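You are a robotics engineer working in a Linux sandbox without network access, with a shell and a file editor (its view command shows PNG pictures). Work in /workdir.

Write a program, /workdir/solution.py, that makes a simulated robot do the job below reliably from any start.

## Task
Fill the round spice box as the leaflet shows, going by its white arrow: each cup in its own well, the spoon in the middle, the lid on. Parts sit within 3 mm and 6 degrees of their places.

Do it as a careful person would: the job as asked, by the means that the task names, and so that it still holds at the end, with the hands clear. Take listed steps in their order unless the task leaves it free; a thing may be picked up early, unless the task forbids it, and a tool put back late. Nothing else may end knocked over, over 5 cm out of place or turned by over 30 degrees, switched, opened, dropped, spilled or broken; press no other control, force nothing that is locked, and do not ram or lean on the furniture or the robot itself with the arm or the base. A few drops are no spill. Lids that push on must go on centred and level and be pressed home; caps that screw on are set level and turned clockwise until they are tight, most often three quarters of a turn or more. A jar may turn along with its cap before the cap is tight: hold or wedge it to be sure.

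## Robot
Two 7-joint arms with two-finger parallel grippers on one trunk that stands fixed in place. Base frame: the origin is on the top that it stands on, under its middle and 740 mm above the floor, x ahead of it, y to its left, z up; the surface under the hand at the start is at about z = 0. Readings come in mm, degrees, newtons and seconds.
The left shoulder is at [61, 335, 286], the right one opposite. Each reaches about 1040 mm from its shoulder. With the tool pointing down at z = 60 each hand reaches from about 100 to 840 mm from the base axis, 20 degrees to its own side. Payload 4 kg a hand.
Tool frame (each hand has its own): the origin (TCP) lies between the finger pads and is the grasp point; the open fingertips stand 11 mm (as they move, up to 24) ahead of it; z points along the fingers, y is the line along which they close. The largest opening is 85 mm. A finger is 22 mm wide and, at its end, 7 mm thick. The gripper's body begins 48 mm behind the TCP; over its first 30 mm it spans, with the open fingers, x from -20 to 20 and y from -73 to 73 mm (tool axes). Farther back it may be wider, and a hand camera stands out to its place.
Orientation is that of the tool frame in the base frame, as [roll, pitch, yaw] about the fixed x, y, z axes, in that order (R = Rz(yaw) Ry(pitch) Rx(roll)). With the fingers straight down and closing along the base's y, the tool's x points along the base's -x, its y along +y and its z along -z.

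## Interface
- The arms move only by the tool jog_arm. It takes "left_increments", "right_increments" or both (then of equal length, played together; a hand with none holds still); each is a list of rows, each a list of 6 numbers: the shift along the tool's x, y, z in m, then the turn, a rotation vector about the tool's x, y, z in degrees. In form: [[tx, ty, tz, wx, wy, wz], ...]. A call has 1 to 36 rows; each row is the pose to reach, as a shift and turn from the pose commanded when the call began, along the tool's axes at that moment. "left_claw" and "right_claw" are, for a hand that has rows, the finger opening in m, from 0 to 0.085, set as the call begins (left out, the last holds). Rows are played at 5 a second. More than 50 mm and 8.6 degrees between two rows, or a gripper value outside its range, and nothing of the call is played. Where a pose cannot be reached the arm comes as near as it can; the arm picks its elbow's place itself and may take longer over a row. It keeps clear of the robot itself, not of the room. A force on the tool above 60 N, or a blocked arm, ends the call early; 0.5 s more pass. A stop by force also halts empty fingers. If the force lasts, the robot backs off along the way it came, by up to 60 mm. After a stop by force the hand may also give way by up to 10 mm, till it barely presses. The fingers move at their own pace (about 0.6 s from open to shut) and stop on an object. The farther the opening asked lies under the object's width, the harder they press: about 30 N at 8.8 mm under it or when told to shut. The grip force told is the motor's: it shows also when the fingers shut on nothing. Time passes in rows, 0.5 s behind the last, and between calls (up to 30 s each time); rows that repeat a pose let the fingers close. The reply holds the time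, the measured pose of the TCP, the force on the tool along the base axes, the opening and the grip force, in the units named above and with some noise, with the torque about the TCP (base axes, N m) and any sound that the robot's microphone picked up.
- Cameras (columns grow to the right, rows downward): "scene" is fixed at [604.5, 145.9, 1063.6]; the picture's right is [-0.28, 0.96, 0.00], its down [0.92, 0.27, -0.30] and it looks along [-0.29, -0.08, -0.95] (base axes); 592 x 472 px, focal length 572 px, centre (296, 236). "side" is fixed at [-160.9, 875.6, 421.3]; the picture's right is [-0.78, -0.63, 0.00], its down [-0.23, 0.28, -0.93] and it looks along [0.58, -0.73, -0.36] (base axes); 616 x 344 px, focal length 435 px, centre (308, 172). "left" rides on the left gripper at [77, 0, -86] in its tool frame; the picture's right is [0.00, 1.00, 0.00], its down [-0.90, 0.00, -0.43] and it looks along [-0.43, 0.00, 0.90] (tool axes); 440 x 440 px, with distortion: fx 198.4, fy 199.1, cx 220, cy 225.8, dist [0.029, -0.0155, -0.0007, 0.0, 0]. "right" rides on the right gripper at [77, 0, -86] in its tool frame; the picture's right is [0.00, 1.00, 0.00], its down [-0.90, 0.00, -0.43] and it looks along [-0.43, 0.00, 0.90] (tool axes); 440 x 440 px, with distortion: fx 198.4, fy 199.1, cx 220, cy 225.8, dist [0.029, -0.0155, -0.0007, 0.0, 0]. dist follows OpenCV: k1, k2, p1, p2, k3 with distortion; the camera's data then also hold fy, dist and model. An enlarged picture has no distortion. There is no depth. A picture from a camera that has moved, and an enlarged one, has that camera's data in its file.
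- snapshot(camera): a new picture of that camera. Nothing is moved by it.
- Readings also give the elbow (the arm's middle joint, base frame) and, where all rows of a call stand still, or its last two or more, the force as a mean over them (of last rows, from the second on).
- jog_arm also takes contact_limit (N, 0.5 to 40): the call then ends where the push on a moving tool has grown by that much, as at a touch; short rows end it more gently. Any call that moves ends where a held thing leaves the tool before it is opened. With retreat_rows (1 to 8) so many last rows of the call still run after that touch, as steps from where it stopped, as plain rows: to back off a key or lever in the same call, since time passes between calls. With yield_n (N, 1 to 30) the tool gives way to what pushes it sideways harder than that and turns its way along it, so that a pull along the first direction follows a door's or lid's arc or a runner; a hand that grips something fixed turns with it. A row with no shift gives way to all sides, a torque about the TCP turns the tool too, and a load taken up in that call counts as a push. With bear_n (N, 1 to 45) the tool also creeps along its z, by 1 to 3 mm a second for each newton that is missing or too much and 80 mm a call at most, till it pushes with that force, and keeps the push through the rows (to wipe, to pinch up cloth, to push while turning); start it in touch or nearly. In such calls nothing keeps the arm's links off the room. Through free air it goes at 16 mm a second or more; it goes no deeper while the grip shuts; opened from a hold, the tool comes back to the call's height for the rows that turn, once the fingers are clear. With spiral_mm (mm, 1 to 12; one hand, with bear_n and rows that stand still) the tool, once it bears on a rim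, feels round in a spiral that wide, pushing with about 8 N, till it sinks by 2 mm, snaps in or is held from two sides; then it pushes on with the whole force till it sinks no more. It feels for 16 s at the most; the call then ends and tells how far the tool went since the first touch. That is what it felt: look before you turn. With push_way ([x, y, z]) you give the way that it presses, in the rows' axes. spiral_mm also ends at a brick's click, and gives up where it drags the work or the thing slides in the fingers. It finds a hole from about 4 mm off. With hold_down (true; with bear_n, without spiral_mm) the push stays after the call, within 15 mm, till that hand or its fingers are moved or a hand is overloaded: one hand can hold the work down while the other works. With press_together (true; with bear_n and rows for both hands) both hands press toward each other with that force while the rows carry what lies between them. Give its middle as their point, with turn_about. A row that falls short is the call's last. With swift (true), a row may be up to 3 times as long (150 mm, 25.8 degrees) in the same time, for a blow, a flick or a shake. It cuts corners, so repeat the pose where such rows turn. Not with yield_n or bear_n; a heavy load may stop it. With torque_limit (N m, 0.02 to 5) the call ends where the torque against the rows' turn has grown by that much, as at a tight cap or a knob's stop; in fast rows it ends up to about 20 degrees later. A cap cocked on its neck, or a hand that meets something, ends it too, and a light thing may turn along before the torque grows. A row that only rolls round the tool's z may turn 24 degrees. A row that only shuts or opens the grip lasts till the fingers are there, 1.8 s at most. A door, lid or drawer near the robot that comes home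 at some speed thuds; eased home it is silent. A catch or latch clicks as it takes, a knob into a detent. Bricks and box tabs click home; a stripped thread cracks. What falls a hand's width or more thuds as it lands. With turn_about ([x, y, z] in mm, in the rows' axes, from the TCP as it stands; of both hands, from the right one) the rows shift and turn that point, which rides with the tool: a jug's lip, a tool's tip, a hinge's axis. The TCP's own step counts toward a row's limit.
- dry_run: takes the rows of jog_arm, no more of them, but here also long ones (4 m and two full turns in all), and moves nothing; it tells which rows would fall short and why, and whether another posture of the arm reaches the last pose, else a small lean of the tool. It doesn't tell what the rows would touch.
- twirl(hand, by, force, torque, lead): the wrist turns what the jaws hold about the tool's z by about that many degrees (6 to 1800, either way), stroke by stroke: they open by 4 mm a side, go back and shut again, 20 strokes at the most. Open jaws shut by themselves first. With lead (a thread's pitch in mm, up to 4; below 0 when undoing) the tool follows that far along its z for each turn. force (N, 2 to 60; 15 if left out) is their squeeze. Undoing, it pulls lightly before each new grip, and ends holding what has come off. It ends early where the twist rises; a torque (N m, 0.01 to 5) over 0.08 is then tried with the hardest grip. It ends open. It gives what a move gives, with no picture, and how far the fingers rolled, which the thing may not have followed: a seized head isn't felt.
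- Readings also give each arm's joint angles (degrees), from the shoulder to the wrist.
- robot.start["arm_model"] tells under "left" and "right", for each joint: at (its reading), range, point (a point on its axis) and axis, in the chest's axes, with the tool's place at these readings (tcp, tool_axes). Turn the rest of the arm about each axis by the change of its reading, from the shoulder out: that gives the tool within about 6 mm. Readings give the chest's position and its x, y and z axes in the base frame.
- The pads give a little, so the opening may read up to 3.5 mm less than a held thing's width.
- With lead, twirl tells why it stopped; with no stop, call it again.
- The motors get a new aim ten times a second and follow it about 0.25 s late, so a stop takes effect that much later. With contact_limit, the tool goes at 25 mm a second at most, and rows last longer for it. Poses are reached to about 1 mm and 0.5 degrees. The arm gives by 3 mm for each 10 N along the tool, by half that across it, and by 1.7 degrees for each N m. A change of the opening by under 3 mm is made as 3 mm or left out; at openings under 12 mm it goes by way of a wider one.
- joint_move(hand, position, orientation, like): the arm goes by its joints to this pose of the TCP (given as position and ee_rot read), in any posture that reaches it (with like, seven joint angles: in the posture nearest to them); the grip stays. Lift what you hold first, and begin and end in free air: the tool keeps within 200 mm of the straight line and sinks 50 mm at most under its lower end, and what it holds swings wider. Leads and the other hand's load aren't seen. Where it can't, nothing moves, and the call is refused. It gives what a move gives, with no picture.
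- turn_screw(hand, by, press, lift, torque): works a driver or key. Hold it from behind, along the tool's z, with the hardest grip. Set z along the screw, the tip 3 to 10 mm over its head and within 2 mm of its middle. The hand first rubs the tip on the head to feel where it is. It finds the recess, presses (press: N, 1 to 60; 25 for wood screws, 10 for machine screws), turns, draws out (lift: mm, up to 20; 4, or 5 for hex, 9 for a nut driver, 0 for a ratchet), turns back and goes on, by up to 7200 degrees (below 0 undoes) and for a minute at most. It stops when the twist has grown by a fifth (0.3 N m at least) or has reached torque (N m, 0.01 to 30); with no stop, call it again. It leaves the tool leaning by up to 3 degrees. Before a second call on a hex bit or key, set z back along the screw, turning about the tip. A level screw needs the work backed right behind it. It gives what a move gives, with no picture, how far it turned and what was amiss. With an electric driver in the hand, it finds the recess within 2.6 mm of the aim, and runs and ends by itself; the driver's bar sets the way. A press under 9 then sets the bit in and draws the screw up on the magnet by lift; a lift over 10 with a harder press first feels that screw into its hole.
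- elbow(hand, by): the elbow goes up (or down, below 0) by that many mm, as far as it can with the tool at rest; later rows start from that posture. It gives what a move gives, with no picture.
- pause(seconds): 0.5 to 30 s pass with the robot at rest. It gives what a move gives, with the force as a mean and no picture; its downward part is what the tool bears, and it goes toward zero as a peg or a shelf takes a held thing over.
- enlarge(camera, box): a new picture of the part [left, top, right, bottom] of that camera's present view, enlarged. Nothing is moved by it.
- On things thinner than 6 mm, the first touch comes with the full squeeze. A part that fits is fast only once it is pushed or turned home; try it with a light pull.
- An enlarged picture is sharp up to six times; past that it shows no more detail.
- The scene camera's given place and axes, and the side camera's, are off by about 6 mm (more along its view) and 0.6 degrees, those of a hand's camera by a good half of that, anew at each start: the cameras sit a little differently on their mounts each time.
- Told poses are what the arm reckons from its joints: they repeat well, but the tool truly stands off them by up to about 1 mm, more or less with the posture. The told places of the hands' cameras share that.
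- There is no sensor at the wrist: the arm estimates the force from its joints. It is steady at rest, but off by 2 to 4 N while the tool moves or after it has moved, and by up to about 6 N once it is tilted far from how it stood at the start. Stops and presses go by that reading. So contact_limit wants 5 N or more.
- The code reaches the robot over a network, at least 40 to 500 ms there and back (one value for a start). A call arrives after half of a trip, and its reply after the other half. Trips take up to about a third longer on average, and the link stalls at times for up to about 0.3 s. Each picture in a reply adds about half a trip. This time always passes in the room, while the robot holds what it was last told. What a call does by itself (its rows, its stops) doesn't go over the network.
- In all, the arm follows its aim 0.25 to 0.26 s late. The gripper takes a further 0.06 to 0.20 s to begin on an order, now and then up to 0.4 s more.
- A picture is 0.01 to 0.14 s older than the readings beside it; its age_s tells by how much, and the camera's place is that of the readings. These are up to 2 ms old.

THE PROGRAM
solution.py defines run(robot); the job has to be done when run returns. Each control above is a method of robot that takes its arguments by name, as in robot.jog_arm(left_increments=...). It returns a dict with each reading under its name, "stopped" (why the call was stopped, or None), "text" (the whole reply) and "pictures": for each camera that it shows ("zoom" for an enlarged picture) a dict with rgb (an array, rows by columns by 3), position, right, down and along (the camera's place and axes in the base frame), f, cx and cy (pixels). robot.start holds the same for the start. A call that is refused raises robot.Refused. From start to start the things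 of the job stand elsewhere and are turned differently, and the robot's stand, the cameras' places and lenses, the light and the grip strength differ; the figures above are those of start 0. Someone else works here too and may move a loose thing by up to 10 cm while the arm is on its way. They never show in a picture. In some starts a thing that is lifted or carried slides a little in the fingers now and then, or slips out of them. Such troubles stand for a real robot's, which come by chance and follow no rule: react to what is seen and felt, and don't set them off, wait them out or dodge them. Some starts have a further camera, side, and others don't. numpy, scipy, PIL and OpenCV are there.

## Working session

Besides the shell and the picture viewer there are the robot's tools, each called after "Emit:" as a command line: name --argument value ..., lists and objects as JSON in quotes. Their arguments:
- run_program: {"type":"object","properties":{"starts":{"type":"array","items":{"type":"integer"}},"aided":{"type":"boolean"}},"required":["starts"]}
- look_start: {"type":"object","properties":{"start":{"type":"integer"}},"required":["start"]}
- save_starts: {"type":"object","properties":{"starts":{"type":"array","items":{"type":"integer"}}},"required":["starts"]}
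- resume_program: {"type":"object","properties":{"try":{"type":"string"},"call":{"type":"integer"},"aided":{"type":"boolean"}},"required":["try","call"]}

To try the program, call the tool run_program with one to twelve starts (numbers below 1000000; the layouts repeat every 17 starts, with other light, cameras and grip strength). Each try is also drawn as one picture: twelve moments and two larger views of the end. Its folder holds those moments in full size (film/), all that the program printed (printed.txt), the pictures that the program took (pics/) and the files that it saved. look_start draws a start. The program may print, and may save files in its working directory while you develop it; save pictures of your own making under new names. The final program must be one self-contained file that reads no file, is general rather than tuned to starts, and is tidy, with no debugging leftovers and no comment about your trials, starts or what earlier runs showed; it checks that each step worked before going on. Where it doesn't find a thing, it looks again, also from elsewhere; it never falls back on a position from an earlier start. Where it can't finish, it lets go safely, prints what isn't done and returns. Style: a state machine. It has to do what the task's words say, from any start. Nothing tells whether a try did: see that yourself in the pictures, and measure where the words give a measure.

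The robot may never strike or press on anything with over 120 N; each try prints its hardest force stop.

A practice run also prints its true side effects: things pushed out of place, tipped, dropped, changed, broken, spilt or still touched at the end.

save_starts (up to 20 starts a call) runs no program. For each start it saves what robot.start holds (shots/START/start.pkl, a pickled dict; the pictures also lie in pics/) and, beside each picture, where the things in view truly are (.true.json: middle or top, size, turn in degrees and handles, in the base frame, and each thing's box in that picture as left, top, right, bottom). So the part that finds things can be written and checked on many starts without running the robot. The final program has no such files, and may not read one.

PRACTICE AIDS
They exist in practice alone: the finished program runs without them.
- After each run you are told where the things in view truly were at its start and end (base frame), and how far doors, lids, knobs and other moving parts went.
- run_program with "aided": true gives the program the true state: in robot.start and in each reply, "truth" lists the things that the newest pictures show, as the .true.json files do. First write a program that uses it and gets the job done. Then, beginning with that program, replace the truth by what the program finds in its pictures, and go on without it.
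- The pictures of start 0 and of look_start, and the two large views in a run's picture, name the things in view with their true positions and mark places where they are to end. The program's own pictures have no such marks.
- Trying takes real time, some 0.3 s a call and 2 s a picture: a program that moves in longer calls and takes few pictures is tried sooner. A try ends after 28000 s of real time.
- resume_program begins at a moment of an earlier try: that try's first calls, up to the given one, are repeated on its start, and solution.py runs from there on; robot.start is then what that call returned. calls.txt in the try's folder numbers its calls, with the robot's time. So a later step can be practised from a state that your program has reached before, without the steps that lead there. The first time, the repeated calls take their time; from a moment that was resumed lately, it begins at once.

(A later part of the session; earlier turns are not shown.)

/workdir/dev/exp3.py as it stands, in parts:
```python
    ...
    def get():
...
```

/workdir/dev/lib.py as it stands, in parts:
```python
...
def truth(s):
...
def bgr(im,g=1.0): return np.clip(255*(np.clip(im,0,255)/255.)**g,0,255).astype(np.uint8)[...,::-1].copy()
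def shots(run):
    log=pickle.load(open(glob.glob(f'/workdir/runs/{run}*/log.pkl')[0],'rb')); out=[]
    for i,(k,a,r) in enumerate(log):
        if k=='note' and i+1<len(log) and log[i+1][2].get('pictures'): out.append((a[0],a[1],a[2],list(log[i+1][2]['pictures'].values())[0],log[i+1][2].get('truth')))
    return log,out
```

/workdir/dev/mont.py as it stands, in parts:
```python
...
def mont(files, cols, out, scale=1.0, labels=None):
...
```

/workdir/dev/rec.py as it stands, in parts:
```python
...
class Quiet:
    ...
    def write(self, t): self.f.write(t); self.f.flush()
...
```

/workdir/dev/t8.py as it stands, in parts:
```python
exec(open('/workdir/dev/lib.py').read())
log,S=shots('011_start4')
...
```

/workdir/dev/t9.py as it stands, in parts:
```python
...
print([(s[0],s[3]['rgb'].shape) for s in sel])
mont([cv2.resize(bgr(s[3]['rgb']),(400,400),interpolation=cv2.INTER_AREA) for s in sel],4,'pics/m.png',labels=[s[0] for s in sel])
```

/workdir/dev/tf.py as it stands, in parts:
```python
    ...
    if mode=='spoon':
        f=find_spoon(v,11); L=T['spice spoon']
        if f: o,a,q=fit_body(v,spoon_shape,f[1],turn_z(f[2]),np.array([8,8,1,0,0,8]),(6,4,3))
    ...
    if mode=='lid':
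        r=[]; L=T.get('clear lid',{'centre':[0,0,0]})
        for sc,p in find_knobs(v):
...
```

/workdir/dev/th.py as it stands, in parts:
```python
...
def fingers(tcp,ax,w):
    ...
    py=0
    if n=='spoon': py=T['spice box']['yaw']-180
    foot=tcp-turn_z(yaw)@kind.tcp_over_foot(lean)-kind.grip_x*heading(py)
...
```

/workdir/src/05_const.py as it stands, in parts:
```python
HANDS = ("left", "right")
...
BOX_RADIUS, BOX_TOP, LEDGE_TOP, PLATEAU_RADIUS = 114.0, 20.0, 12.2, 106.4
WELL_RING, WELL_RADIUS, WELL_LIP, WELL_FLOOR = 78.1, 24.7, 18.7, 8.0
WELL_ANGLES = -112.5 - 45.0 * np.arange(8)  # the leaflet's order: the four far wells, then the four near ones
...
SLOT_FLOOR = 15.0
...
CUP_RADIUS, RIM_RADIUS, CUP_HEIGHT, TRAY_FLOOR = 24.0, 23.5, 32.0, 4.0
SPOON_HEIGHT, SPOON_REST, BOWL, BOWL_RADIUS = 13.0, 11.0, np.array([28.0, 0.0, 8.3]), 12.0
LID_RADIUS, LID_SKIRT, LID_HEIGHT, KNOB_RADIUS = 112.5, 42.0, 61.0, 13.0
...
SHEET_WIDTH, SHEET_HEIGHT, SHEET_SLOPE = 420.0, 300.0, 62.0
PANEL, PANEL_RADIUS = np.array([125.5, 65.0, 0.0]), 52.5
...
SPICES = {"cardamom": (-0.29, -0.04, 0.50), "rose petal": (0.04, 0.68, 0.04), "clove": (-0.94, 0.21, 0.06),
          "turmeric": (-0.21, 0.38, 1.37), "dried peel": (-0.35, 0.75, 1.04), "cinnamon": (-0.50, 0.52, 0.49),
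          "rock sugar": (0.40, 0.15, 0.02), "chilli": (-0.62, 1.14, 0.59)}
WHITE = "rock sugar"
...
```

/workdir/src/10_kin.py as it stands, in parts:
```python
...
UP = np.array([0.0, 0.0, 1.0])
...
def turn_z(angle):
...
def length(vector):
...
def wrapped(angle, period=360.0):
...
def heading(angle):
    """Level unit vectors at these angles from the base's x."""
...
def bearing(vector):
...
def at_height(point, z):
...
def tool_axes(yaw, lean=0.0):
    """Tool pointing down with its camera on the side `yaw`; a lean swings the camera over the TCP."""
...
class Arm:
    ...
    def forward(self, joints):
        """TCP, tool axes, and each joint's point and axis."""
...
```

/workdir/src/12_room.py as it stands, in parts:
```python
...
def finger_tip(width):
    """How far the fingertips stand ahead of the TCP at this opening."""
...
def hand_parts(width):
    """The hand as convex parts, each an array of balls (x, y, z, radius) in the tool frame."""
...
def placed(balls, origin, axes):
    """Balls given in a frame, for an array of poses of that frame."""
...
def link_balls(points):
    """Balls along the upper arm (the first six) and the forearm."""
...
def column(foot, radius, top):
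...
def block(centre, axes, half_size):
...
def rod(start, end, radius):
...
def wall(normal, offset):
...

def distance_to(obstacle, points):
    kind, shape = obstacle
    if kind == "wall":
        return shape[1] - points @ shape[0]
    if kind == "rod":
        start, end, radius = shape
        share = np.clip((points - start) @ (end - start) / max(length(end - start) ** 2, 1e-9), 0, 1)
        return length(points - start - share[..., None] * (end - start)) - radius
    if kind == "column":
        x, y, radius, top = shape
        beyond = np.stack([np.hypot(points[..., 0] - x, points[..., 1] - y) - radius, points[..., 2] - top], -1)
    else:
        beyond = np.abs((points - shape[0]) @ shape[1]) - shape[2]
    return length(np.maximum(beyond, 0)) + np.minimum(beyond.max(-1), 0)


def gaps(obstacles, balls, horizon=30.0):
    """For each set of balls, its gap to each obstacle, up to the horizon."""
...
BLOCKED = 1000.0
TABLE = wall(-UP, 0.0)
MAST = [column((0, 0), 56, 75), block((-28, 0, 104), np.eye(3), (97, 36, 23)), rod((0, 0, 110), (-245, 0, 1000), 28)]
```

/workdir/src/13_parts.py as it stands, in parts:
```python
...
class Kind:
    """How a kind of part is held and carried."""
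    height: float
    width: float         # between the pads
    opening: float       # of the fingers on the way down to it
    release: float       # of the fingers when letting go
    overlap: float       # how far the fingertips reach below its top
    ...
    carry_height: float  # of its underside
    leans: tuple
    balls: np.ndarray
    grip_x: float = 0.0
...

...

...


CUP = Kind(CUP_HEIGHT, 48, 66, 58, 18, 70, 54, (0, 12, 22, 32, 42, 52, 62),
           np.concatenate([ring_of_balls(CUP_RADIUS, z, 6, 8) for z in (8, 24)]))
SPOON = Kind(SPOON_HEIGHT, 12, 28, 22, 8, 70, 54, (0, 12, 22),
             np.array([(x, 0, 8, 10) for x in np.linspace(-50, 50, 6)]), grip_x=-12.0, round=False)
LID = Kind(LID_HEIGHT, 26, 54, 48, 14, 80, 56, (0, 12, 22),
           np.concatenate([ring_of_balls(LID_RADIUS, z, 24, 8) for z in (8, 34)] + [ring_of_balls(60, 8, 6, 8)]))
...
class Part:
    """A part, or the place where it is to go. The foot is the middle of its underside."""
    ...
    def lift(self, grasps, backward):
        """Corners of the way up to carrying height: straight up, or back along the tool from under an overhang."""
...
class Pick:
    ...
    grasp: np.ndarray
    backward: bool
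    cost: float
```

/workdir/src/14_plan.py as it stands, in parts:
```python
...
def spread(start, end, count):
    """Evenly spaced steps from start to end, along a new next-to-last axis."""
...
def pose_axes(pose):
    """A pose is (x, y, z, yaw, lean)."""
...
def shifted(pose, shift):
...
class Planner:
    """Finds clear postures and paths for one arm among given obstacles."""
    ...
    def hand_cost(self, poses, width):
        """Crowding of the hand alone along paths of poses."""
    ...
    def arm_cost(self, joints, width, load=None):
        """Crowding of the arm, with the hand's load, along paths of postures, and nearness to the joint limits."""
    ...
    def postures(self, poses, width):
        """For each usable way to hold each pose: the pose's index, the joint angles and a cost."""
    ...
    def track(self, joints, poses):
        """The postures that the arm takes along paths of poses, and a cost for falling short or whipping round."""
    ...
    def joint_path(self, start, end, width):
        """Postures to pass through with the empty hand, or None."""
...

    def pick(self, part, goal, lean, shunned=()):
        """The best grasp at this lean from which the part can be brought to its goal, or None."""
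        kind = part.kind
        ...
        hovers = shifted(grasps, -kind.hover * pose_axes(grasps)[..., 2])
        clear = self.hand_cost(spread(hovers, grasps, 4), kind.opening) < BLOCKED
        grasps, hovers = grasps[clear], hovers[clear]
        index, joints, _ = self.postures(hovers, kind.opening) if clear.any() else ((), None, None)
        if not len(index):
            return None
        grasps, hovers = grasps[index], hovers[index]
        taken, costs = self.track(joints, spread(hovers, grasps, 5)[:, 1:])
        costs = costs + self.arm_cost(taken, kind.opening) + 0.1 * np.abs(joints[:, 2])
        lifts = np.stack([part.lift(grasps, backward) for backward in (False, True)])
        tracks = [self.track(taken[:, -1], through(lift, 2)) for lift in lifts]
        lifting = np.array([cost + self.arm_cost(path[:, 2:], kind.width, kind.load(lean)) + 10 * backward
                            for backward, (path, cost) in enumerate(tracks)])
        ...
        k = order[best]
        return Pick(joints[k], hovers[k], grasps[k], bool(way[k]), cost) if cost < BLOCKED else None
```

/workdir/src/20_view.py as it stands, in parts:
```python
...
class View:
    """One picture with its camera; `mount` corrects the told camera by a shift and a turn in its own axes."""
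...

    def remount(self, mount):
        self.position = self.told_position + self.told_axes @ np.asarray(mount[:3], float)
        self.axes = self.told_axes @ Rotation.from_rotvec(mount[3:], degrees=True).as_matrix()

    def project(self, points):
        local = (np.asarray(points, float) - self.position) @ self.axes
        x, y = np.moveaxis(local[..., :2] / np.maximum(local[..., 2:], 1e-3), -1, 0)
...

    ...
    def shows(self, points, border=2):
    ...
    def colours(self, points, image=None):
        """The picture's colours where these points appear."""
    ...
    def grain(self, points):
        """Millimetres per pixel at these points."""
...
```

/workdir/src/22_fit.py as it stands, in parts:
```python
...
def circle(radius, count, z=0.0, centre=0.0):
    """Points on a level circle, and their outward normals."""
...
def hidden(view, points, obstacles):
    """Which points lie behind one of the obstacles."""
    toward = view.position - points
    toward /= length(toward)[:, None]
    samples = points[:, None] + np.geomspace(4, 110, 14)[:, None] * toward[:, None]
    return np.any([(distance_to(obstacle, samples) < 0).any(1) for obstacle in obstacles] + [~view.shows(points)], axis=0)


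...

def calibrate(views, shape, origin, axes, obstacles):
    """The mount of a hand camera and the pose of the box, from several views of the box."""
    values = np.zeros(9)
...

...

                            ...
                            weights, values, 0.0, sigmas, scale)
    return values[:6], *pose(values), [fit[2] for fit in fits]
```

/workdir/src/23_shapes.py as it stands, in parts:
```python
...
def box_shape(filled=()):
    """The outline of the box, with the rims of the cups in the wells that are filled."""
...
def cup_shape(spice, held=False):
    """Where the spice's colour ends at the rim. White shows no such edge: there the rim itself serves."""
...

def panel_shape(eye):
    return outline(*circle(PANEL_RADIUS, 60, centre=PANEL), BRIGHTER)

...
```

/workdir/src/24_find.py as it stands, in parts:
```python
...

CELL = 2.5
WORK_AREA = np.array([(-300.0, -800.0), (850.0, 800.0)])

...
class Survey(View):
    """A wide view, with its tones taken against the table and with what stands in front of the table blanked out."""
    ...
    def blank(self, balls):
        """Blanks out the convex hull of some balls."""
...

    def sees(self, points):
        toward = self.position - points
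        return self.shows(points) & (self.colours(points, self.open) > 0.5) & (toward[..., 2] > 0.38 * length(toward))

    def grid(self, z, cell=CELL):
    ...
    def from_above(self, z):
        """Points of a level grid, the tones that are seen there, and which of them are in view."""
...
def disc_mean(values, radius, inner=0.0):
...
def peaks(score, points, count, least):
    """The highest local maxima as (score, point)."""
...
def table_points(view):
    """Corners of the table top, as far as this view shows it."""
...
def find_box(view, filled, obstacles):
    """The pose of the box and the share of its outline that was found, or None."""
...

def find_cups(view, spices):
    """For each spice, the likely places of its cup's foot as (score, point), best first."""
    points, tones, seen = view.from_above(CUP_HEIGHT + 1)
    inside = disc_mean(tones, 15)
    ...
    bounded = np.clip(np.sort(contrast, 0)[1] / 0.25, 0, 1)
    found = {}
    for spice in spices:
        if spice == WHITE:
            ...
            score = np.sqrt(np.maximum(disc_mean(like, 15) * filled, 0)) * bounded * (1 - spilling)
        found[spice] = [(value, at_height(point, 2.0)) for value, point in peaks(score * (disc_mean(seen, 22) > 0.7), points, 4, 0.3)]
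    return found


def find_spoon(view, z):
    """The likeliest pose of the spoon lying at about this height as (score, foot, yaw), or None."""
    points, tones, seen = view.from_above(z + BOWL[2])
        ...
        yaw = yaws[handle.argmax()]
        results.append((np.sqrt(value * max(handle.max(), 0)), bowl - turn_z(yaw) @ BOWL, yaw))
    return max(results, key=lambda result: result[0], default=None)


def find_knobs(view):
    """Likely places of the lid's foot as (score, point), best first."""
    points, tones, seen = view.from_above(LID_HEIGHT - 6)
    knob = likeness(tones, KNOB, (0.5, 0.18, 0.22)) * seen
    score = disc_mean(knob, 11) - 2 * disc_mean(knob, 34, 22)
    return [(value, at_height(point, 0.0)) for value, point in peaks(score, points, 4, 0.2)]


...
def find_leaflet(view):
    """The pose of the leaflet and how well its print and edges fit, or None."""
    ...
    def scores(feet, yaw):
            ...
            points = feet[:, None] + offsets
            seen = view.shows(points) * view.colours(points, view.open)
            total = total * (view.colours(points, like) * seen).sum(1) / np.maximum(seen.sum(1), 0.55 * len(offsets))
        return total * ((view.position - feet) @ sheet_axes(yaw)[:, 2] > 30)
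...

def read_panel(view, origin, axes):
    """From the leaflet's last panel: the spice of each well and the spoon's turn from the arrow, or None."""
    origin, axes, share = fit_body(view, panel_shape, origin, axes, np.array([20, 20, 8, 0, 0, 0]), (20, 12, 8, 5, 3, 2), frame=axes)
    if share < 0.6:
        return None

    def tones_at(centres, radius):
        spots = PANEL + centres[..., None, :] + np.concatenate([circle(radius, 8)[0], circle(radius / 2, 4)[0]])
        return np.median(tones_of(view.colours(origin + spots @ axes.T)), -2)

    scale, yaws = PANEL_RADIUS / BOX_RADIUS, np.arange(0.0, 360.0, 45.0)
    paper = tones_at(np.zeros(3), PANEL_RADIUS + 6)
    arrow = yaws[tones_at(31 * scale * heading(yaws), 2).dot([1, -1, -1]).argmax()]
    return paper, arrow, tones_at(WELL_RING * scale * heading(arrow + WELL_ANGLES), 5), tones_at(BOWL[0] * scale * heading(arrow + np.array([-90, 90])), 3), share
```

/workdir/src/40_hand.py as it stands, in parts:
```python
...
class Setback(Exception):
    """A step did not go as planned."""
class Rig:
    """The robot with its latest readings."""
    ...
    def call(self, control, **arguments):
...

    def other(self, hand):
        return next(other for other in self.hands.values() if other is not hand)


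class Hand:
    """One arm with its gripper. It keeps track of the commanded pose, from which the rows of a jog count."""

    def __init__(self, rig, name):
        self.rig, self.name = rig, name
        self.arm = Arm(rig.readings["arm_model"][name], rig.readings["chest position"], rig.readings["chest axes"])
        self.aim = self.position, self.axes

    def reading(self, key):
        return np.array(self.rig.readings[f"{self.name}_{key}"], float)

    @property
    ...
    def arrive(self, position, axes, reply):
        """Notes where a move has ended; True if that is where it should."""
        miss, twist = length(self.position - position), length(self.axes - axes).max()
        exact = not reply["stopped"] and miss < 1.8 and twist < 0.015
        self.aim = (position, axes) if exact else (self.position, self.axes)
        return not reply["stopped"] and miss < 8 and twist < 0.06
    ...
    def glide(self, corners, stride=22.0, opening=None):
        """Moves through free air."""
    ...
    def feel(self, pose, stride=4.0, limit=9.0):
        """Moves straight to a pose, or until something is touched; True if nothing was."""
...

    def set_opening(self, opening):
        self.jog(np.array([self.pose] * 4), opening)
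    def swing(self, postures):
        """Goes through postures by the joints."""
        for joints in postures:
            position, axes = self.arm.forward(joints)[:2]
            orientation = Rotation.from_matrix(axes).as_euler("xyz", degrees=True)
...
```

```bash
cd /workdir; export OMP_NUM_THREADS=1; python - <<'E'
def sub(p,a,b):
    s=open(p).read(); assert s.count(a)==1,(p,a,s.count(a)); open(p,'w').write(s.replace(a,b))
open('src/00_head.py','w').write('''"""Fills the round spice box as its leaflet shows: eight cups, the spoon, then the lid.

Lengths are in mm and angles in degrees, in the robot's base frame.
"""
from collections import Counter
from copy import copy
from dataclasses import dataclass, replace
from enum import Enum

import cv2
import numpy as np
from scipy import ndimage
from scipy.optimize import linear_sum_assignment
from scipy.spatial import ConvexHull
from scipy.spatial.transform import Rotation

''')
sub('src/20_view.py','''    def remount(self, mount):
''','''    def remount(self, mount):
        self.mount = mount
''')
sub('src/20_view.py','''    def project(self, points):
''','''    def carried(self, origin, axes):
        """This camera, once the frame that it is given in has moved to this pose."""
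        view = copy(self)
        view.told_position, view.told_axes = origin + axes @ self.told_position, axes @ self.told_axes
        view.remount(self.mount)
        return view

    def window(self, point, radius):
        """The square of the picture that shows this far round a point."""
        half = np.clip(radius / self.grain(point), 20, self.size.min() / 2 - 1)
        middle = np.clip(self.project(point), half, self.size - half)
        return [int(pixel) for pixel in (*(middle - half), *(middle + half))]

    def project(self, points):
''')
sub('src/22_fit.py','''    toward = view.position - points
    toward /= length(toward)[:, None]
    samples = points[:, None] + np.geomspace(4, 110, 14)[:, None] * toward[:, None]
''','''    samples = points[:, None] + np.linspace(0.025, 0.85, 26)[:, None] * (view.position - points)[:, None]
''')
sub('src/22_fit.py','''    """The mount of a hand camera and the pose of the box, from several views of the box."""''',
'''    """From several views of the box: the hand camera's mount, the box's pose, and the least share of it that a view confirms."""''')
sub('src/22_fit.py','''    return values[:6], *pose(values), [fit[2] for fit in fits]''',
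'''    shares = [fit_body(view, shape, *pose(values), np.array([1, 1, 1, 0, 0, 1]), (1.5,), obstacles)[2] for view in views]
    return values[:6], *pose(values), min(shares)''')
sub('src/12_room.py','''def distance_to(obstacle, points):''','''def gripper_blocks(tcp, axes, width):
    """The fingers and the palm, as they stand in the way of the hand's own camera."""
    pieces = ((12, 4, 20, 21), (14, 8, 32, 18), (20, 17, 62, 26))
    return [block(tcp - 70 * axes[:, 2], axes, (20, 75, 24))] + [
        block(tcp + axes @ (0, side * (width / 2 + y), finger_tip(width) - back), axes, (x, y + 0.7, z))
        for side in (-1, 1) for x, y, back, z in pieces]


def distance_to(obstacle, points):''')
sub('src/12_room.py','''MAST = [''','''MAST_BALLS = [np.array(balls, float) for balls in ([(0, 0, 45, 50), (0, 0, 60, 50)], [(-95, 0, 104, 30), (45, 0, 104, 30)],
                                                   [(0, 0, 110, 26), (-245, 0, 1000, 26)])]
MAST = [''')
p='src/24_find.py'; s=open(p).read()
s=s[:s.index('def read_panel')]+'''def read_panel(view, origin, axes):
    """From the leaflet's last panel: the spice of each well and the spoon's turn from the arrow, or None."""
    origin, axes, share = fit_body(view, panel_shape, origin, axes, np.array([20, 20, 8, 0, 0, 0]), (20, 12, 8, 5, 3, 2), frame=axes)
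    if share < 0.6 or not view.clear(origin + circle(PANEL_RADIUS - 5, 12, centre=PANEL)[0] @ axes.T).all():
        return None

    def tones_at(distance, angles, radius):
        patch = np.concatenate([circle(radius, 8)[0], circle(radius / 2, 4)[0]])
        spots = PANEL + distance * PANEL_RADIUS / BOX_RADIUS * heading(angles)[:, None] + patch
        return np.median(view.colours(origin + spots @ axes.T, view.tones), 1)

    yaws, sides = np.arange(0.0, 360.0, 45.0), np.array([-90.0, 90.0])
    arrow = yaws[(tones_at(31, yaws, 2) @ (1, -1, -1)).argmax()]
    yellows = tones_at(BOWL[0], arrow + sides, 3)[:, 2]
    dots, spices = ((tones - tones.mean(0)) / tones.std(0)
                    for tones in (tones_at(WELL_RING, arrow + WELL_ANGLES, 5), np.array(list(SPICES.values()))))
    unlikeness = length(dots[:, None] - spices)
    wells, matches = linear_sum_assignment(unlikeness)
    if unlikeness[wells, matches].max() > 0.7 or np.ptp(yellows) < 0.05:
        return None
    return [list(SPICES)[match] for match in matches], sides[yellows.argmax()]
'''
open(p,'w').write(s)
sub(p,'''    def sees(self, points):
        toward = self.position - points
        return self.shows(points) & (self.colours(points, self.open) > 0.5) & (toward[..., 2] > 0.38 * length(toward))
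''','''    def clear(self, points):
        return self.shows(points) & (self.colours(points, self.open) > 0.5)

    def sees(self, points):
        """Which points are seen from far enough above."""
        toward = self.position - points
        return self.clear(points) & (toward[..., 2] > 0.38 * length(toward))

    def covers(self, feet):
        """Which of these places are seen well enough for a cup to be found there."""
        tops = at_height(feet, CUP_HEIGHT)
        return self.sees(tops[..., None, :] + circle(CUP_RADIUS, 4)[0]).all(-1) & (self.grain(tops) < 2.4)
''')
sub(p,'''            seen = view.shows(points) * view.colours(points, view.open)
''','''            seen = view.clear(points)
''')
sub(p,'''def find_cups(view, spices):
    """For each spice, the likely places of its cup's foot as (score, point), best first."""
    points, tones, seen = view.from_above(CUP_HEIGHT + 1)''','''def find_cups(view, spices, z):
    """Likely cups of these spices, standing at about this height, as (score, part)."""
    points, tones, seen = view.from_above(z + CUP_HEIGHT - 1)''')
sub(p,'''    found = {}
    for spice''','''    found = []
    for spice''')
sub(p,'''        found[spice] = [(value, at_height(point, 2.0)) for value, point in peaks(score * (disc_mean(seen, 22) > 0.7), points, 4, 0.3)]
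''','''        score *= disc_mean(seen, 22) > 0.7
        found += [(value, Part(spice, CUP, at_height(point, z))) for value, point in peaks(score, points, 4, LIKELY)]
''')
sub(p,'''def find_spoon(view, z):
    """The likeliest pose of the spoon lying at about this height as (score, foot, yaw), or None."""''','''def find_spoons(view, z):
    """Likely spoons, lying at about this height, as (score, part)."""''')
sub(p,'''        results.append((np.sqrt(value * max(handle.max(), 0)), bowl - turn_z(yaw) @ BOWL, yaw))
    return max(results, key=lambda result: result[0], default=None)
''','''        results.append((1.2 * np.sqrt(value * max(handle.max(), 0)), Part("spoon", SPOON, bowl - turn_z(yaw) @ BOWL, yaw)))
    return results
''')
sub(p,'''def find_knobs(view):
    """Likely places of the lid's foot as (score, point), best first."""
    points, tones, seen = view.from_above(LID_HEIGHT - 6)''','''def find_lids(view, z):
    """Likely lids, lying at about this height, as (score, part): a wooden knob with nothing like it nearby."""
    points, tones, seen = view.from_above(z + LID_HEIGHT - 6)''')
sub(p,'''    return [(value, at_height(point, 0.0)) for value, point in peaks(score, points, 4, 0.2)]
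''','''    return [(value, Part("lid", LID, at_height(point, z))) for value, point in peaks(score, points, 4, LIKELY)]


def find_parts(view, names, z=None):
    """Likely parts of these names as (score, part), at their usual heights or all at the height z."""
    spices = [name for name in names if name in SPICES]
    found = find_cups(view, spices, TRAY_FLOOR / 2 if z is None else z) if spices else []
    found += find_spoons(view, SPOON_REST if z is None else z) if "spoon" in names else []
    found += find_lids(view, z or 0.0) if "lid" in names else []
    fitted = []
    for score, part in found:
        if score > LIKELY:
            foot, axes, share = fit_body(view, shape_of(part), part.foot, turn_z(part.yaw), np.array([6, 6, 2, 0, 0, 6]), (6, 4, 3, 2))
            fitted.append((score * min(1.0, share / 0.25), replace(part, foot=foot, yaw=bearing(axes[:, 0]))))
    return fitted


def find_clutter(view):
    """Places where something stands that is neither table nor bare metal."""
    points, tones, seen = view.from_above(CUP_HEIGHT)
    warm = seen & (tones[..., 1] + tones[..., 2] > 0.42) & (tones[..., 0] > -0.5)
    return points[::10, ::10][disc_mean(warm, 25)[::10, ::10] > 0.45]
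''')
sub(p,'''CELL = 2.5
''','''CELL, LIKELY = 2.5, 0.4
''')
sub('src/23_shapes.py','''def panel_shape(eye):''','''def shape_of(part, held=False):
    return cup_shape(part.name, held) if part.kind is CUP else spoon_shape if part.kind is SPOON else lid_shape


def panel_shape(eye):''')
p='src/40_hand.py'
sub(p,'''        self.aim = self.position, self.axes

    def reading''','''        self.aim = self.position, self.axes
        self.camera = View(rig.readings["pictures"][name]).carried(-self.position @ self.axes, self.axes.T)
        self.calibrated = self.parked = False

    def reading''')
sub(p,'''        miss, twist = length(self.position - position), length(self.axes - axes).max()
''','''        miss, twist = length(self.position - position), length(self.axes - axes).max()
        self.parked = False
''')
sub(p,'''    def set_opening(self, opening):''','''    def shift(self, vector):
        """Moves a short way without turning, however the tool stands."""
        position, axes = self.aim
        rows = [[*(share * vector @ axes / 1000), 0.0, 0.0, 0.0] for share in (0.1, 0.3, 0.5, 0.7, 0.9, 1, 1, 1)]
        self.arrive(position + vector, axes, self.rig.call("jog_arm", **{f"{self.name}_increments": rows}))

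    def spiral(self):
        """Bears down and feels round for the hole."""
        reply = self.rig.call("jog_arm", **self.rows(np.array([self.pose] * 4)), bear_n=9, spiral_mm=4,
                              push_way=(-UP @ self.axes).tolist())
        self.arrive(self.position, self.axes, reply)

    def set_opening(self, opening):''')
sub(p,'''        """Goes through postures by the joints."""
        for joints in postures:
''','''        """Goes through postures by the joints, in pieces that keep the tool near a straight line."""
        pieces = []
        for start, end in zip([self.joints, *postures], postures):
            for count in range(1, 7):
                stops = spread(start, end, count + 1)
                tcp = self.arm.forward(spread(stops[:-1], stops[1:], 9))[0]
                chords = spread(tcp[:, 0], tcp[:, -1], 9)
                if length(tcp - chords).max() < 90 and (chords[..., 2].min(1) - tcp[..., 2].min(1)).max() < 20:
                    break
            pieces.extend(stops[1:])
        for joints in pieces:
''')
s=open(p).read()
s+='''
    def silhouettes(self, own_camera):
        """This arm as convex sets of balls that may hide the table from a camera."""
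        links = link_balls(self.arm.forward(self.joints)[2])
        hand = [placed(balls, self.position, self.axes) for balls in hand_parts(self.width)[:5 if own_camera else None]]
        return hand + [links[i:i + 2] for i in range(len(links) - 1)] + [np.array([(*self.arm.base[:2], z, 46) for z in (46, 230)])]

    def gripper(self):
        return gripper_blocks(self.position, self.axes, self.width)

    def holds(self, kind):
        return abs(self.width - kind.width) < 4.5 and self.reading("gripper_force") > 4

    def close_up(self, point, radius):
        """An enlarged view of what lies this far round a point."""
        window = self.camera.carried(self.position, self.axes).window(point, radius)
        return View(self.rig.call("enlarge", camera=self.name, box=window)["pictures"]["zoom"], self.camera.mount)
'''
s=s.replace('''    def other(self, hand):
        return next(other for other in self.hands.values() if other is not hand)
''','''    def other(self, hand):
        return next(other for other in self.hands.values() if other is not hand)

    def nearest(self, points):
        return min(self.hands.values(), key=lambda hand: length(np.array(points) - hand.arm.base).sum())

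    def survey(self, hand=None, picture=None):
        """A wide view from a hand's camera, or from the scene camera: a new one unless its picture is given."""
        camera = hand.name if hand else "scene"
        picture = picture or self.call("snapshot", camera=camera)["pictures"][camera]
        bodies = [balls for each in self.hands.values() for balls in each.silhouettes(each is hand)]
        return Survey(picture, hand.camera.mount if hand else np.zeros(6), bodies + MAST_BALLS)
''')
open(p,'w').write(s)
E
cat > src/50_bench.py <<'E'


# ---------------------------------------------------------------- what is known of the table

class Bench:
    """The table and the things on it, as last seen."""

    def __init__(self, rig):
        self.rig = rig
        self.box = self.leaflet = None            # each an origin and axes
        self.leaflet_seen_closely = False
        self.wells = self.spoon_turn = None       # as read from the leaflet
        self.loose, self.seated = {}, []
        self.last_places, self.mirages, self.clutter = {}, [], []
        self.table = np.concatenate([circle(210, 12, centre=hand.arm.base)[0][:, :2] for hand in rig.hands.values()])
        x, y = np.meshgrid(*(np.arange(low, high, 30.0) for low, high in WORK_AREA.T))
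        self.cells = np.column_stack([x.ravel(), y.ravel(), np.zeros(x.size)])
        self.times_seen = np.zeros(len(self.cells))

    def left_to_do(self):
        return [name for name in (*(self.wells or SPICES), "spoon", "lid") if name not in self.seated]

    def goal(self, name):
        origin, yaw = self.box[0], bearing(self.box[1][:, 0])
        if name == "lid":
            return Part(name, LID, origin + LEDGE_TOP * UP)
        if name == "spoon":
            return Part(name, SPOON, origin + SLOT_FLOOR * UP, yaw + self.spoon_turn)
        return Part(name, CUP, origin + WELL_RING * heading(yaw + WELL_ANGLES[self.wells.index(name)]) + WELL_FLOOR * UP)

    def filled(self):
        return [self.wells.index(name) for name in self.seated if name in SPICES]

    def contents(self):
        """The parts in the box, as obstacles."""
        return [obstacle for name in self.seated for obstacle in self.goal(name).obstacles()]

    def edges(self):
        """The table's outline as rows of outward normal and offset. It takes in all that is known to stand on it."""
        feet = [part.foot for part in self.loose.values()] + [pose[0] for pose in (self.box, self.leaflet) if pose]
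        points = np.concatenate([self.table] + [circle(150, 8, centre=foot)[0][:, :2] for foot in feet])
        return ConvexHull(points).equations * (1, 1, -1)

    def obstacles(self, but=None):
        """All that an arm has to keep clear of. Beyond the table's edges, except behind the robot, there may be walls."""
        found = [TABLE, *MAST, *self.contents()] + [wall((x, y, 0), offset + 15) for x, y, offset in self.edges() if x > -0.5]
        found += [obstacle for name, part in self.loose.items() if name != but for obstacle in part.obstacles()]
        if self.box:
            found.append(column(self.box[0], BOX_RADIUS, BOX_TOP - 1))
        if self.leaflet:
            origin, axes = self.leaflet
            return found + [block(origin + SHEET_HEIGHT / 2 * axes[:, 1], axes, (SHEET_WIDTH / 2 + 8, SHEET_HEIGHT / 2 + 5, 12))]
        return found + [block((850, 0, 0), np.eye(3), (500, 1000, 270))]

    def look(self, hand=None, wanted=None, picture=None):
        """Takes in a wide view and gives the names of the parts that it shows."""
        view = self.rig.survey(hand, picture)
        if not view.useful:
            return []
        self.note_leaflet(view, hand)
        points = np.concatenate([self.table, table_points(view)])
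        self.table = cv2.approxPolyDP(cv2.convexHull(np.float32(points)), 6, True)[:, 0]
        self.note_box(view, hand)
        self.times_seen += view.covers(self.cells)
        return self.note_parts(view, hand, wanted)

    def note_leaflet(self, view, hand):
        if not self.wells or (hand and not self.leaflet_seen_closely):
            found = find_leaflet(view)
            if found and found[2] > 0.45:
                if hand or not self.leaflet:
                    self.leaflet, self.leaflet_seen_closely = found[:2], hand is not None
                if not self.wells:
                    self.wells, self.spoon_turn = read_panel(view, *found[:2]) or (None, None)
        if self.leaflet:
            corners = np.array([(x * SHEET_WIDTH / 2, y * SHEET_HEIGHT, 0) for x in np.linspace(-1, 1, 5) for y in (0, 0.5, 1)])
            view.blank(np.column_stack([self.leaflet[0] + corners @ self.leaflet[1].T, np.full(len(corners), 4.0)]))

    def note_box(self, view, hand):
        found = find_box(view, self.filled(), self.contents() + (hand.gripper() if hand else []))
        if found and found[2] > 0.5:
            if not self.box or length((found[0] - self.box[0])[:2]) > (4 if hand else 45) or length(found[1] - self.box[1]).max() > 0.1:
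                self.box = at_height(found[0], 0), found[1]

    def track_box(self, view, obstacles):
        """Measures the box near where it is thought to be; True if it is there."""
        origin, axes, share = fit_body(view, box_shape(self.filled()), *self.box, np.array([6, 6, 0.5, 0, 0, 3]),
                                       (8, 6, 4, 3, 2, 1.5), obstacles + self.contents())
        if share > 0.45:
            self.box = at_height(origin, 0), axes
        return share > 0.45

    def credit(self, part):
        """How far a sighting is to be believed at this place."""
        others = [other.foot for other in self.loose.values() if other.name != part.name and other.kind is CUP]
        if part.name == WHITE and any(length(part.foot - foot) < 44 for foot in others):
            return 0.0
        if (part.foot[:2] @ self.edges()[:, :2].T > self.edges()[:, 2]).any():
            return 0.0
        in_box = self.box and length((part.foot - self.box[0])[:2]) < BOX_RADIUS
        return 0.65 ** (bool(in_box) + sum(name == part.name and length(foot - part.foot) < 25 for name, foot in self.mirages))

    def note_parts(self, view, hand, wanted):
        names = sorted(self.left_to_do(), key=lambda name: name == WHITE)
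        found, shown = find_parts(view, names), []
        if wanted in self.last_places:
            found += [option for z in (2.0, 20.0, 38.0) for option in find_parts(view, [wanted], z)]
        for name in names:
            options = sorted(((score * self.credit(part), part) for score, part in found if part.name == name), key=lambda o: -o[0])
            options, known = [part for score, part in options if score > LIKELY], self.loose.get(name)
            near = [part for part in options if known and length((part.foot - known.foot)[:2]) < 45]
            if near or (options and (not known or view.covers(known.foot))):
                shown.append(name)
                if hand or not near:
                    self.loose[name] = (near or options)[0]
        return shown

    def lose(self, name, place):
        """Forgets where a part is; it was last near this place."""
        self.loose.pop(name, None)
        self.last_places[name] = at_height(place, 0)
        self.times_seen[:] = 0

    def likely_places(self, name, random):
        """Points to look at for a thing, drawn by how likely it is to be there and how seldom they were seen."""
        if name == "leaflet" and self.leaflet:
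            return self.leaflet[0] + circle(PANEL_RADIUS + 20, 12, 20.0, PANEL)[0] @ self.leaflet[1].T
        edges, tops = self.edges(), at_height(self.cells, CUP_HEIGHT + 8)
        usable = (self.cells[:, :2] @ edges[:, :2].T < edges[:, 2] - 30).all(1)
        for obstacle in MAST + [column(hand.arm.base, 60, 230) for hand in self.rig.hands.values()]:
            usable &= distance_to(obstacle, tops) > 15
        known = np.array([part.foot for part in self.loose.values()] or [self.cells[usable].mean(0)])
        weights = 0.02 * np.exp(-length(self.cells[:, None] - known).min(1) / 100)
        if name in self.last_places:
            weights += np.exp(-length(self.cells - self.last_places[name]) / 50)
        weights *= usable * 0.05 ** np.minimum(self.times_seen, 4)
        return tops[random.choice(len(tops), 100, p=weights / weights.sum())]
E
cat > src/60_job.py <<'E'


# ---------------------------------------------------------------- the job

class State(Enum):
    """Each state is carried out by the method of Job that has its name, which gives the next one."""
    SURVEY = "survey"
    CHOOSE = "choose"
    SEARCH = "search"
    CALIBRATE = "calibrate"
    APPROACH = "approach"
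    INSPECT = "inspect"
    GRASP = "grasp"
    CARRY = "carry"
    ALIGN = "align"
    SEAT = "seat"
    RELEASE = "release"
    VERIFY = "verify"
    RECOVER = "recover"
    GIVE_UP = "give_up"
    FINISH = "finish"
    DONE = "done"


class Job:
    MOST_VISITS = 12  # to one state, for one thing

    def __init__(self, robot):
        self.rig = Rig(robot)
        self.bench = Bench(self.rig)
        self.random = np.random.default_rng()
        self.visits = Counter()
        self.wanted = "leaflet"   # the thing that is being dealt with
        self.hand = None
        self.pick = None          # the planned grasp
        self.shunned = []         # yaws of grasps that failed on this part
        self.held = None          # the part in the fingers, at the place where it was taken
        self.seat_pose = None

    def run(self):
        state = State.SURVEY
        while state is not State.DONE:
            self.visits[self.wanted, state] += 1
            if self.visits[self.wanted, state] > self.MOST_VISITS and state is not State.CHOOSE:
                state = State.GIVE_UP
            try:
                state = getattr(self, state.value)()
            except Setback as setback:
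                print(f"{self.wanted}: {setback}")
                state = {State.GIVE_UP: State.FINISH, State.FINISH: State.DONE}.get(state, State.RECOVER)
        left = self.bench.left_to_do()
        print("Not done: " + ", ".join(left) if left else "The box is filled and its lid is on.")

    # Moves that several states share.

    def planner(self, but=None):
        return Planner(self.hand.arm, self.bench.obstacles(but) + self.rig.other(self.hand).obstacles())

    def use(self, hand):
        """Goes on with this hand, once the other is out of its way."""
        if not self.rig.other(hand).parked:
            self.park(self.rig.other(hand))
        self.hand = hand

    def travel(self, postures):
        """Takes the empty hand to the first of these postures that it has a clear way to."""
        for joints in postures[:4]:
            path = self.planner().joint_path(self.hand.joints, joints, self.hand.width)
            if path is not None:
                return self.hand.swing(path)
        raise Setback(f"the {self.hand.name} arm has no clear way")

    def travel_to(self, poses, costs=0.0):
        """Takes the empty hand to whichever of these poses suits best."""
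        index, joints, crowded = self.planner().postures(poses, 85)
        costs = (costs + np.zeros(len(poses)))[index] + crowded + 0.1 * np.abs(joints - self.hand.joints).sum(-1) + 0.2 * np.abs(joints[:, 2])
        self.travel(joints[np.argsort(costs)])

    def park(self, hand):
        self.hand, side = hand, np.sign(hand.arm.base[1])
        poses = np.array([(*(hand.arm.base + reach * heading(side * out) + 330 * UP), side * out + yaw, 0)
                          for yaw in (90, -90, 180) for out in (0, 20, 40, 60, 80) for reach in (200, 260)])
        self.travel_to(poses, -0.5 * side * poses[:, 1])
        hand.parked = True

    def retreat(self, distance):
        """Draws the hand back, upward or along the tool, whichever is freer."""
        pose, planner = self.hand.pose, self.planner(self.wanted)
        ways = np.array([share * distance * way for share in (1, 0.5) for way in (UP, -pose_axes(pose)[:, 2])])
        ends = shifted(pose, ways)
        taken, costs = planner.track(np.array([self.hand.joints] * len(ways)), spread(pose + 0 * ends, ends, 5)[:, 1:])
        self.hand.shift(ways[np.argmin(costs + planner.arm_cost(taken[:, 2:], self.hand.width) - 2 * length(ways))])

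    def measure(self, part):
        """A part as a close view shows it near where it is thought to be, its tilt, and the share of its outline found."""
        view = self.hand.close_up(part.foot + part.kind.height * UP, 130 if part.kind is LID else 55)
        foot, axes = part.foot, turn_z(part.yaw)
        for _ in range(2):
            foot, axes, share = fit_body(view, shape_of(part), foot, axes, np.array([5, 5, 6, 2, 2, 5]), (6, 4, 3, 2, 1.5, 1), self.hand.gripper())
        foot = foot + part.kind.height * (axes[:, 2] - UP)
        return replace(part, foot=foot, yaw=bearing(axes[:, 0])), np.degrees(length(axes[:2, 2])), share

    def check_grip(self):
        if not self.hand.holds(self.held.kind):
            raise Setback("it is no longer in the fingers")

    # The states.

    def survey(self):
        """Takes in the first pictures, moves both arms out of the scene camera's way and looks again."""
        if self.hand is None:
            for hand in (None, *self.rig.hands.values()):
                self.bench.look(hand, picture=self.rig.robot.start["pictures"][hand.name if hand else "scene"])
        for name in reversed(HANDS):
            self.park(self.rig.hands[name])
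        self.bench.look()
        return State.CHOOSE

    def choose(self):
        """Picks the next thing to deal with, and the hand for it."""
        bench = self.bench
        if not bench.left_to_do():
            return State.FINISH
        wanted = "leaflet" if not bench.wells else "box" if not bench.box else bench.left_to_do()[0]
        if wanted != self.wanted:
            self.wanted, self.shunned = wanted, []
        if wanted not in bench.loose:
            return State.SEARCH
        self.use(self.rig.nearest([bench.loose[wanted].foot, bench.box[0]]))
        return State.APPROACH if self.hand.calibrated else State.CALIBRATE

    def search(self):
        """Looks for a missing thing, from the place where a hand's camera sees most of its likely places."""
        if self.visits[self.wanted, State.SEARCH] % 4 == 2:
            self.park(self.hand)
            self.bench.look(wanted=self.wanted)
            return State.CHOOSE
        places = self.bench.likely_places(self.wanted, self.random)
        self.use(self.rig.nearest(places[:3]))
        hand, blocking = self.hand, self.planner().obstacles + [column(self.hand.arm.base, 54, 230)]
        places = places[np.argsort(length(places - hand.arm.base))[:3 * len(places) // 4 + 4]]
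        spots = self.random.choice(places, 100)[:, :2] + self.random.normal(0, 120, (100, 2))
        poses = np.column_stack([spots, self.random.uniform((160, 0, 0), (330, 360, 15), (100, 3))])
        poses = poses[np.unique(self.planner().postures(poses, 85)[0])]
        seen = []
        for pose in poses:
            view = hand.camera.carried(pose[:3], pose_axes(pose))
            toward = view.position - places
            worth = view.shows(places, 30) * (toward[:, 2] > 0.45 * length(toward)) * np.minimum(1, 1.5 / np.abs(view.grain(places))) ** 2
            seen.append(np.mean(worth * ~hidden(view, places, blocking + gripper_blocks(pose[:3], pose_axes(pose), hand.width))))
        self.travel_to(poses, -1000 * np.array(seen))
        hand.set_opening(85)
        self.bench.look(hand, self.wanted)
        return State.CHOOSE

    def calibrate(self):
        """Views the box from three sides, to learn both its exact place and how the hand's camera sits."""
        hand, bench, views = self.hand, self.bench, []
        for side in (100, 180, 260):
            yaw = bearing(bench.box[0] - hand.arm.base) + side
            self.travel_to(np.array([(*(bench.box[0] + z * UP), yaw + off, 0) for z in (150, 180) for off in (0, -15, 15, -30, 30)]))
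            hand.set_opening(85)
            bench.look(hand)
            views.append(hand.close_up(bench.box[0] + BOX_TOP * UP, 135))
        mount, origin, axes, share = calibrate(views, box_shape(bench.filled()), *bench.box, bench.contents())
        if share < 0.4:
            raise Setback("the views of the box disagree")
        hand.camera.remount(mount)
        hand.calibrated, bench.box = True, (origin, axes)
        return State.CHOOSE

    def approach(self):
        """Plans a grasp from which the part can be put in its place, and brings the hand over it."""
        part, goal, picks = self.bench.loose[self.wanted], self.bench.goal(self.wanted), []
        for lean in part.kind.leans:
            picks += filter(None, [self.planner(part.name).pick(part, goal, lean, self.hand.joints, self.shunned)])
            if picks and min(pick.cost for pick in picks) < 110 + 3 * lean:
                break
        if not picks:
            self.bench.lose(part.name, part.foot)
            self.shunned = []
            raise Setback("no way to grasp it was found")
        self.pick = min(picks, key=lambda pick: pick.cost + pick.grasp[4])
        self.travel([self.pick.joints])
        self.hand.glide([self.pick.hover], opening=part.kind.opening)
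        return State.INSPECT

    def inspect(self):
        """Looks whether the part and its neighbours are where the plan has them, and measures the part."""
        bench, name, planned = self.bench, self.wanted, self.pick.grasp
        expected = bench.loose[name]
        shown = name in bench.look(self.hand, name)
        if length((bench.loose[name].foot - expected.foot)[:2]) > 25:
            return State.CHOOSE
        part, _, share = self.measure(bench.loose[name])
        if not shown or share < part.kind.least_share:
            bench.mirages.append((name, part.foot))
            bench.lose(name, part.foot)
            raise Setback("it is not where it was seen")
        bench.loose[name] = part
        yaw = planned[3] + (0 if part.kind.round else wrapped(part.yaw - planned[3], 180))
        grasp = part.grasps(np.array([yaw]), planned[4])[0]
        way = spread(shifted(grasp, -part.kind.hover * pose_axes(grasp)[:, 2]), grasp, 4)
        if length(grasp[:4] - planned[:4]) > 10 or self.planner(name).hand_cost(way, part.kind.opening) > self.pick.crowding + 25:
            return State.APPROACH
        self.pick.grasp = grasp
        return State.GRASP

    def grasp(self):
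        """Goes down to the part, shuts the fingers on it and lifts it."""
        hand, part, grasp = self.hand, self.bench.loose[self.wanted], self.pick.grasp
        hand.glide([shifted(grasp, -30 * pose_axes(grasp)[:, 2])])
        hand.feel(grasp)
        if length(hand.position - grasp[:3]) < 4:
            hand.set_opening(part.kind.width - 10)
        if not hand.holds(part.kind):
            self.shunned.append(grasp[3])
            hand.set_opening(part.kind.opening)
            raise Setback("the fingers did not get hold of it")
        self.held = self.bench.loose.pop(part.name)
        hand.glide(part.lift(grasp, self.pick.backward)[1:], stride=12)
        return State.CARRY

    def carry(self):
        """Brings the part over its place."""
        self.check_grip()
        hand, goal = self.hand, self.bench.goal(self.wanted)
        _, corners, cost = self.planner().carry(hand.joints[None], hand.pose[None], np.zeros(1), self.in_hand(), goal)
        if cost >= BLOCKED:
            self.put_back()
            raise Setback("there is no clear way to its place")
        hand.glide(corners[1:])
        return State.ALIGN

    def in_hand(self):
        """The held part, as it would be now if it had not moved in the fingers."""
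        pose, part = self.hand.pose, self.held
        part = replace(part, foot=np.zeros(3), yaw=part.yaw + pose[3] - self.pick.grasp[3])
        return replace(part, foot=pose[:3] - part.grasps(pose[3:4], self.pick.grasp[4])[0, :3])

    def align(self):
        """Measures the box and the held part with the same camera, and works out the tool's pose for seating it."""
        self.check_grip()
        hand, bench, part = self.hand, self.bench, self.in_hand()
        pose, shadow = hand.pose, [] if part.kind is LID else [rod(part.foot + 8 * UP, part.foot + 24 * UP, 33)]
        view = hand.close_up(hand.position, 400)
        if not bench.track_box(view, hand.gripper() + shadow):
            bench.look(hand)
            if not bench.track_box(view, hand.gripper() + shadow):
                bench.look()
                return State.CARRY
        goal = bench.goal(part.name)
        if length((goal.foot - part.foot)[:2]) > 12 or (not part.kind.round and abs(wrapped(goal.yaw - part.yaw)) > 6):
            return State.CARRY
        if part.kind is not LID:
            view = hand.close_up(part.foot + part.kind.height * UP, 50)
        frame = turn_z(pose[3])
        foot, axes, share = fit_body(view, shape_of(part, True), part.foot, turn_z(part.yaw), np.array([5, 0.7, 5, 1, 8, 1]),
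                                     (6, 4, 3, 2, 1.5, 1), hand.gripper(), frame)
        pitch = Rotation.from_matrix(axes @ turn_z(-part.yaw)).as_rotvec(degrees=True) @ frame[:, 1]
        if share < part.kind.least_share:
            foot, pitch = part.foot, 0.0
        yaw = pose[3] + (0 if part.kind.round else wrapped(goal.yaw - bearing(axes[:, 0])))
        lean = pose[4] + pitch * (abs(pitch) > 2)
        self.seat_pose = np.append(goal.foot - tool_axes(yaw, lean) @ ((foot - hand.position) @ hand.axes), [yaw, lean])
        return State.SEAT

    def seat(self):
        """Lowers the part till it rests, and makes sure that it has gone all the way down."""
        hand, pose, kind = self.hand, self.seat_pose, self.held.kind
        hand.glide([shifted(pose, (hand.pose[2] - pose[2]) * UP), shifted(pose, kind.entry * UP)], stride=12)
        for attempt in range(2):
            hand.feel(shifted(pose, -4 * UP), stride=2, limit=kind.press)
            self.check_grip()
            if hand.position[2] < pose[2] + 2.5:
                return State.RELEASE
            if not attempt:
                hand.spiral()
        raise Setback("it did not go all the way down")

    def release(self):
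        self.hand.set_opening(self.held.kind.release)
        self.bench.loose[self.wanted], self.held = self.bench.goal(self.wanted), None
        self.retreat(60)
        return State.VERIFY

    def verify(self):
        """Measures the part in its place, against the box as the same camera sees it."""
        bench, name = self.bench, self.wanted
        bench.track_box(self.hand.close_up(self.hand.position, 400), self.hand.gripper() + bench.loose[name].obstacles() * (name != "lid"))
        goal = bench.goal(name)
        part, tilt, share = self.measure(goal)
        twist = 0 if part.kind.round else abs(wrapped(part.yaw - goal.yaw))
        if share < part.kind.least_share or length(part.foot - goal.foot) > 3 or max(tilt, twist) > 5:
            bench.lose(name, part.foot)
            raise Setback("it does not sit in its place")
        del bench.loose[name]
        bench.seated.append(name)
        return State.CHOOSE

    def put_back(self):
        """Sets the held part down where it was taken, or, with no way there, on what lies under it."""
        hand, part = self.hand, self.held
        _, corners, cost = self.planner().carry(hand.joints[None], hand.pose[None], np.zeros(1), self.in_hand(), part)
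        if cost < BLOCKED:
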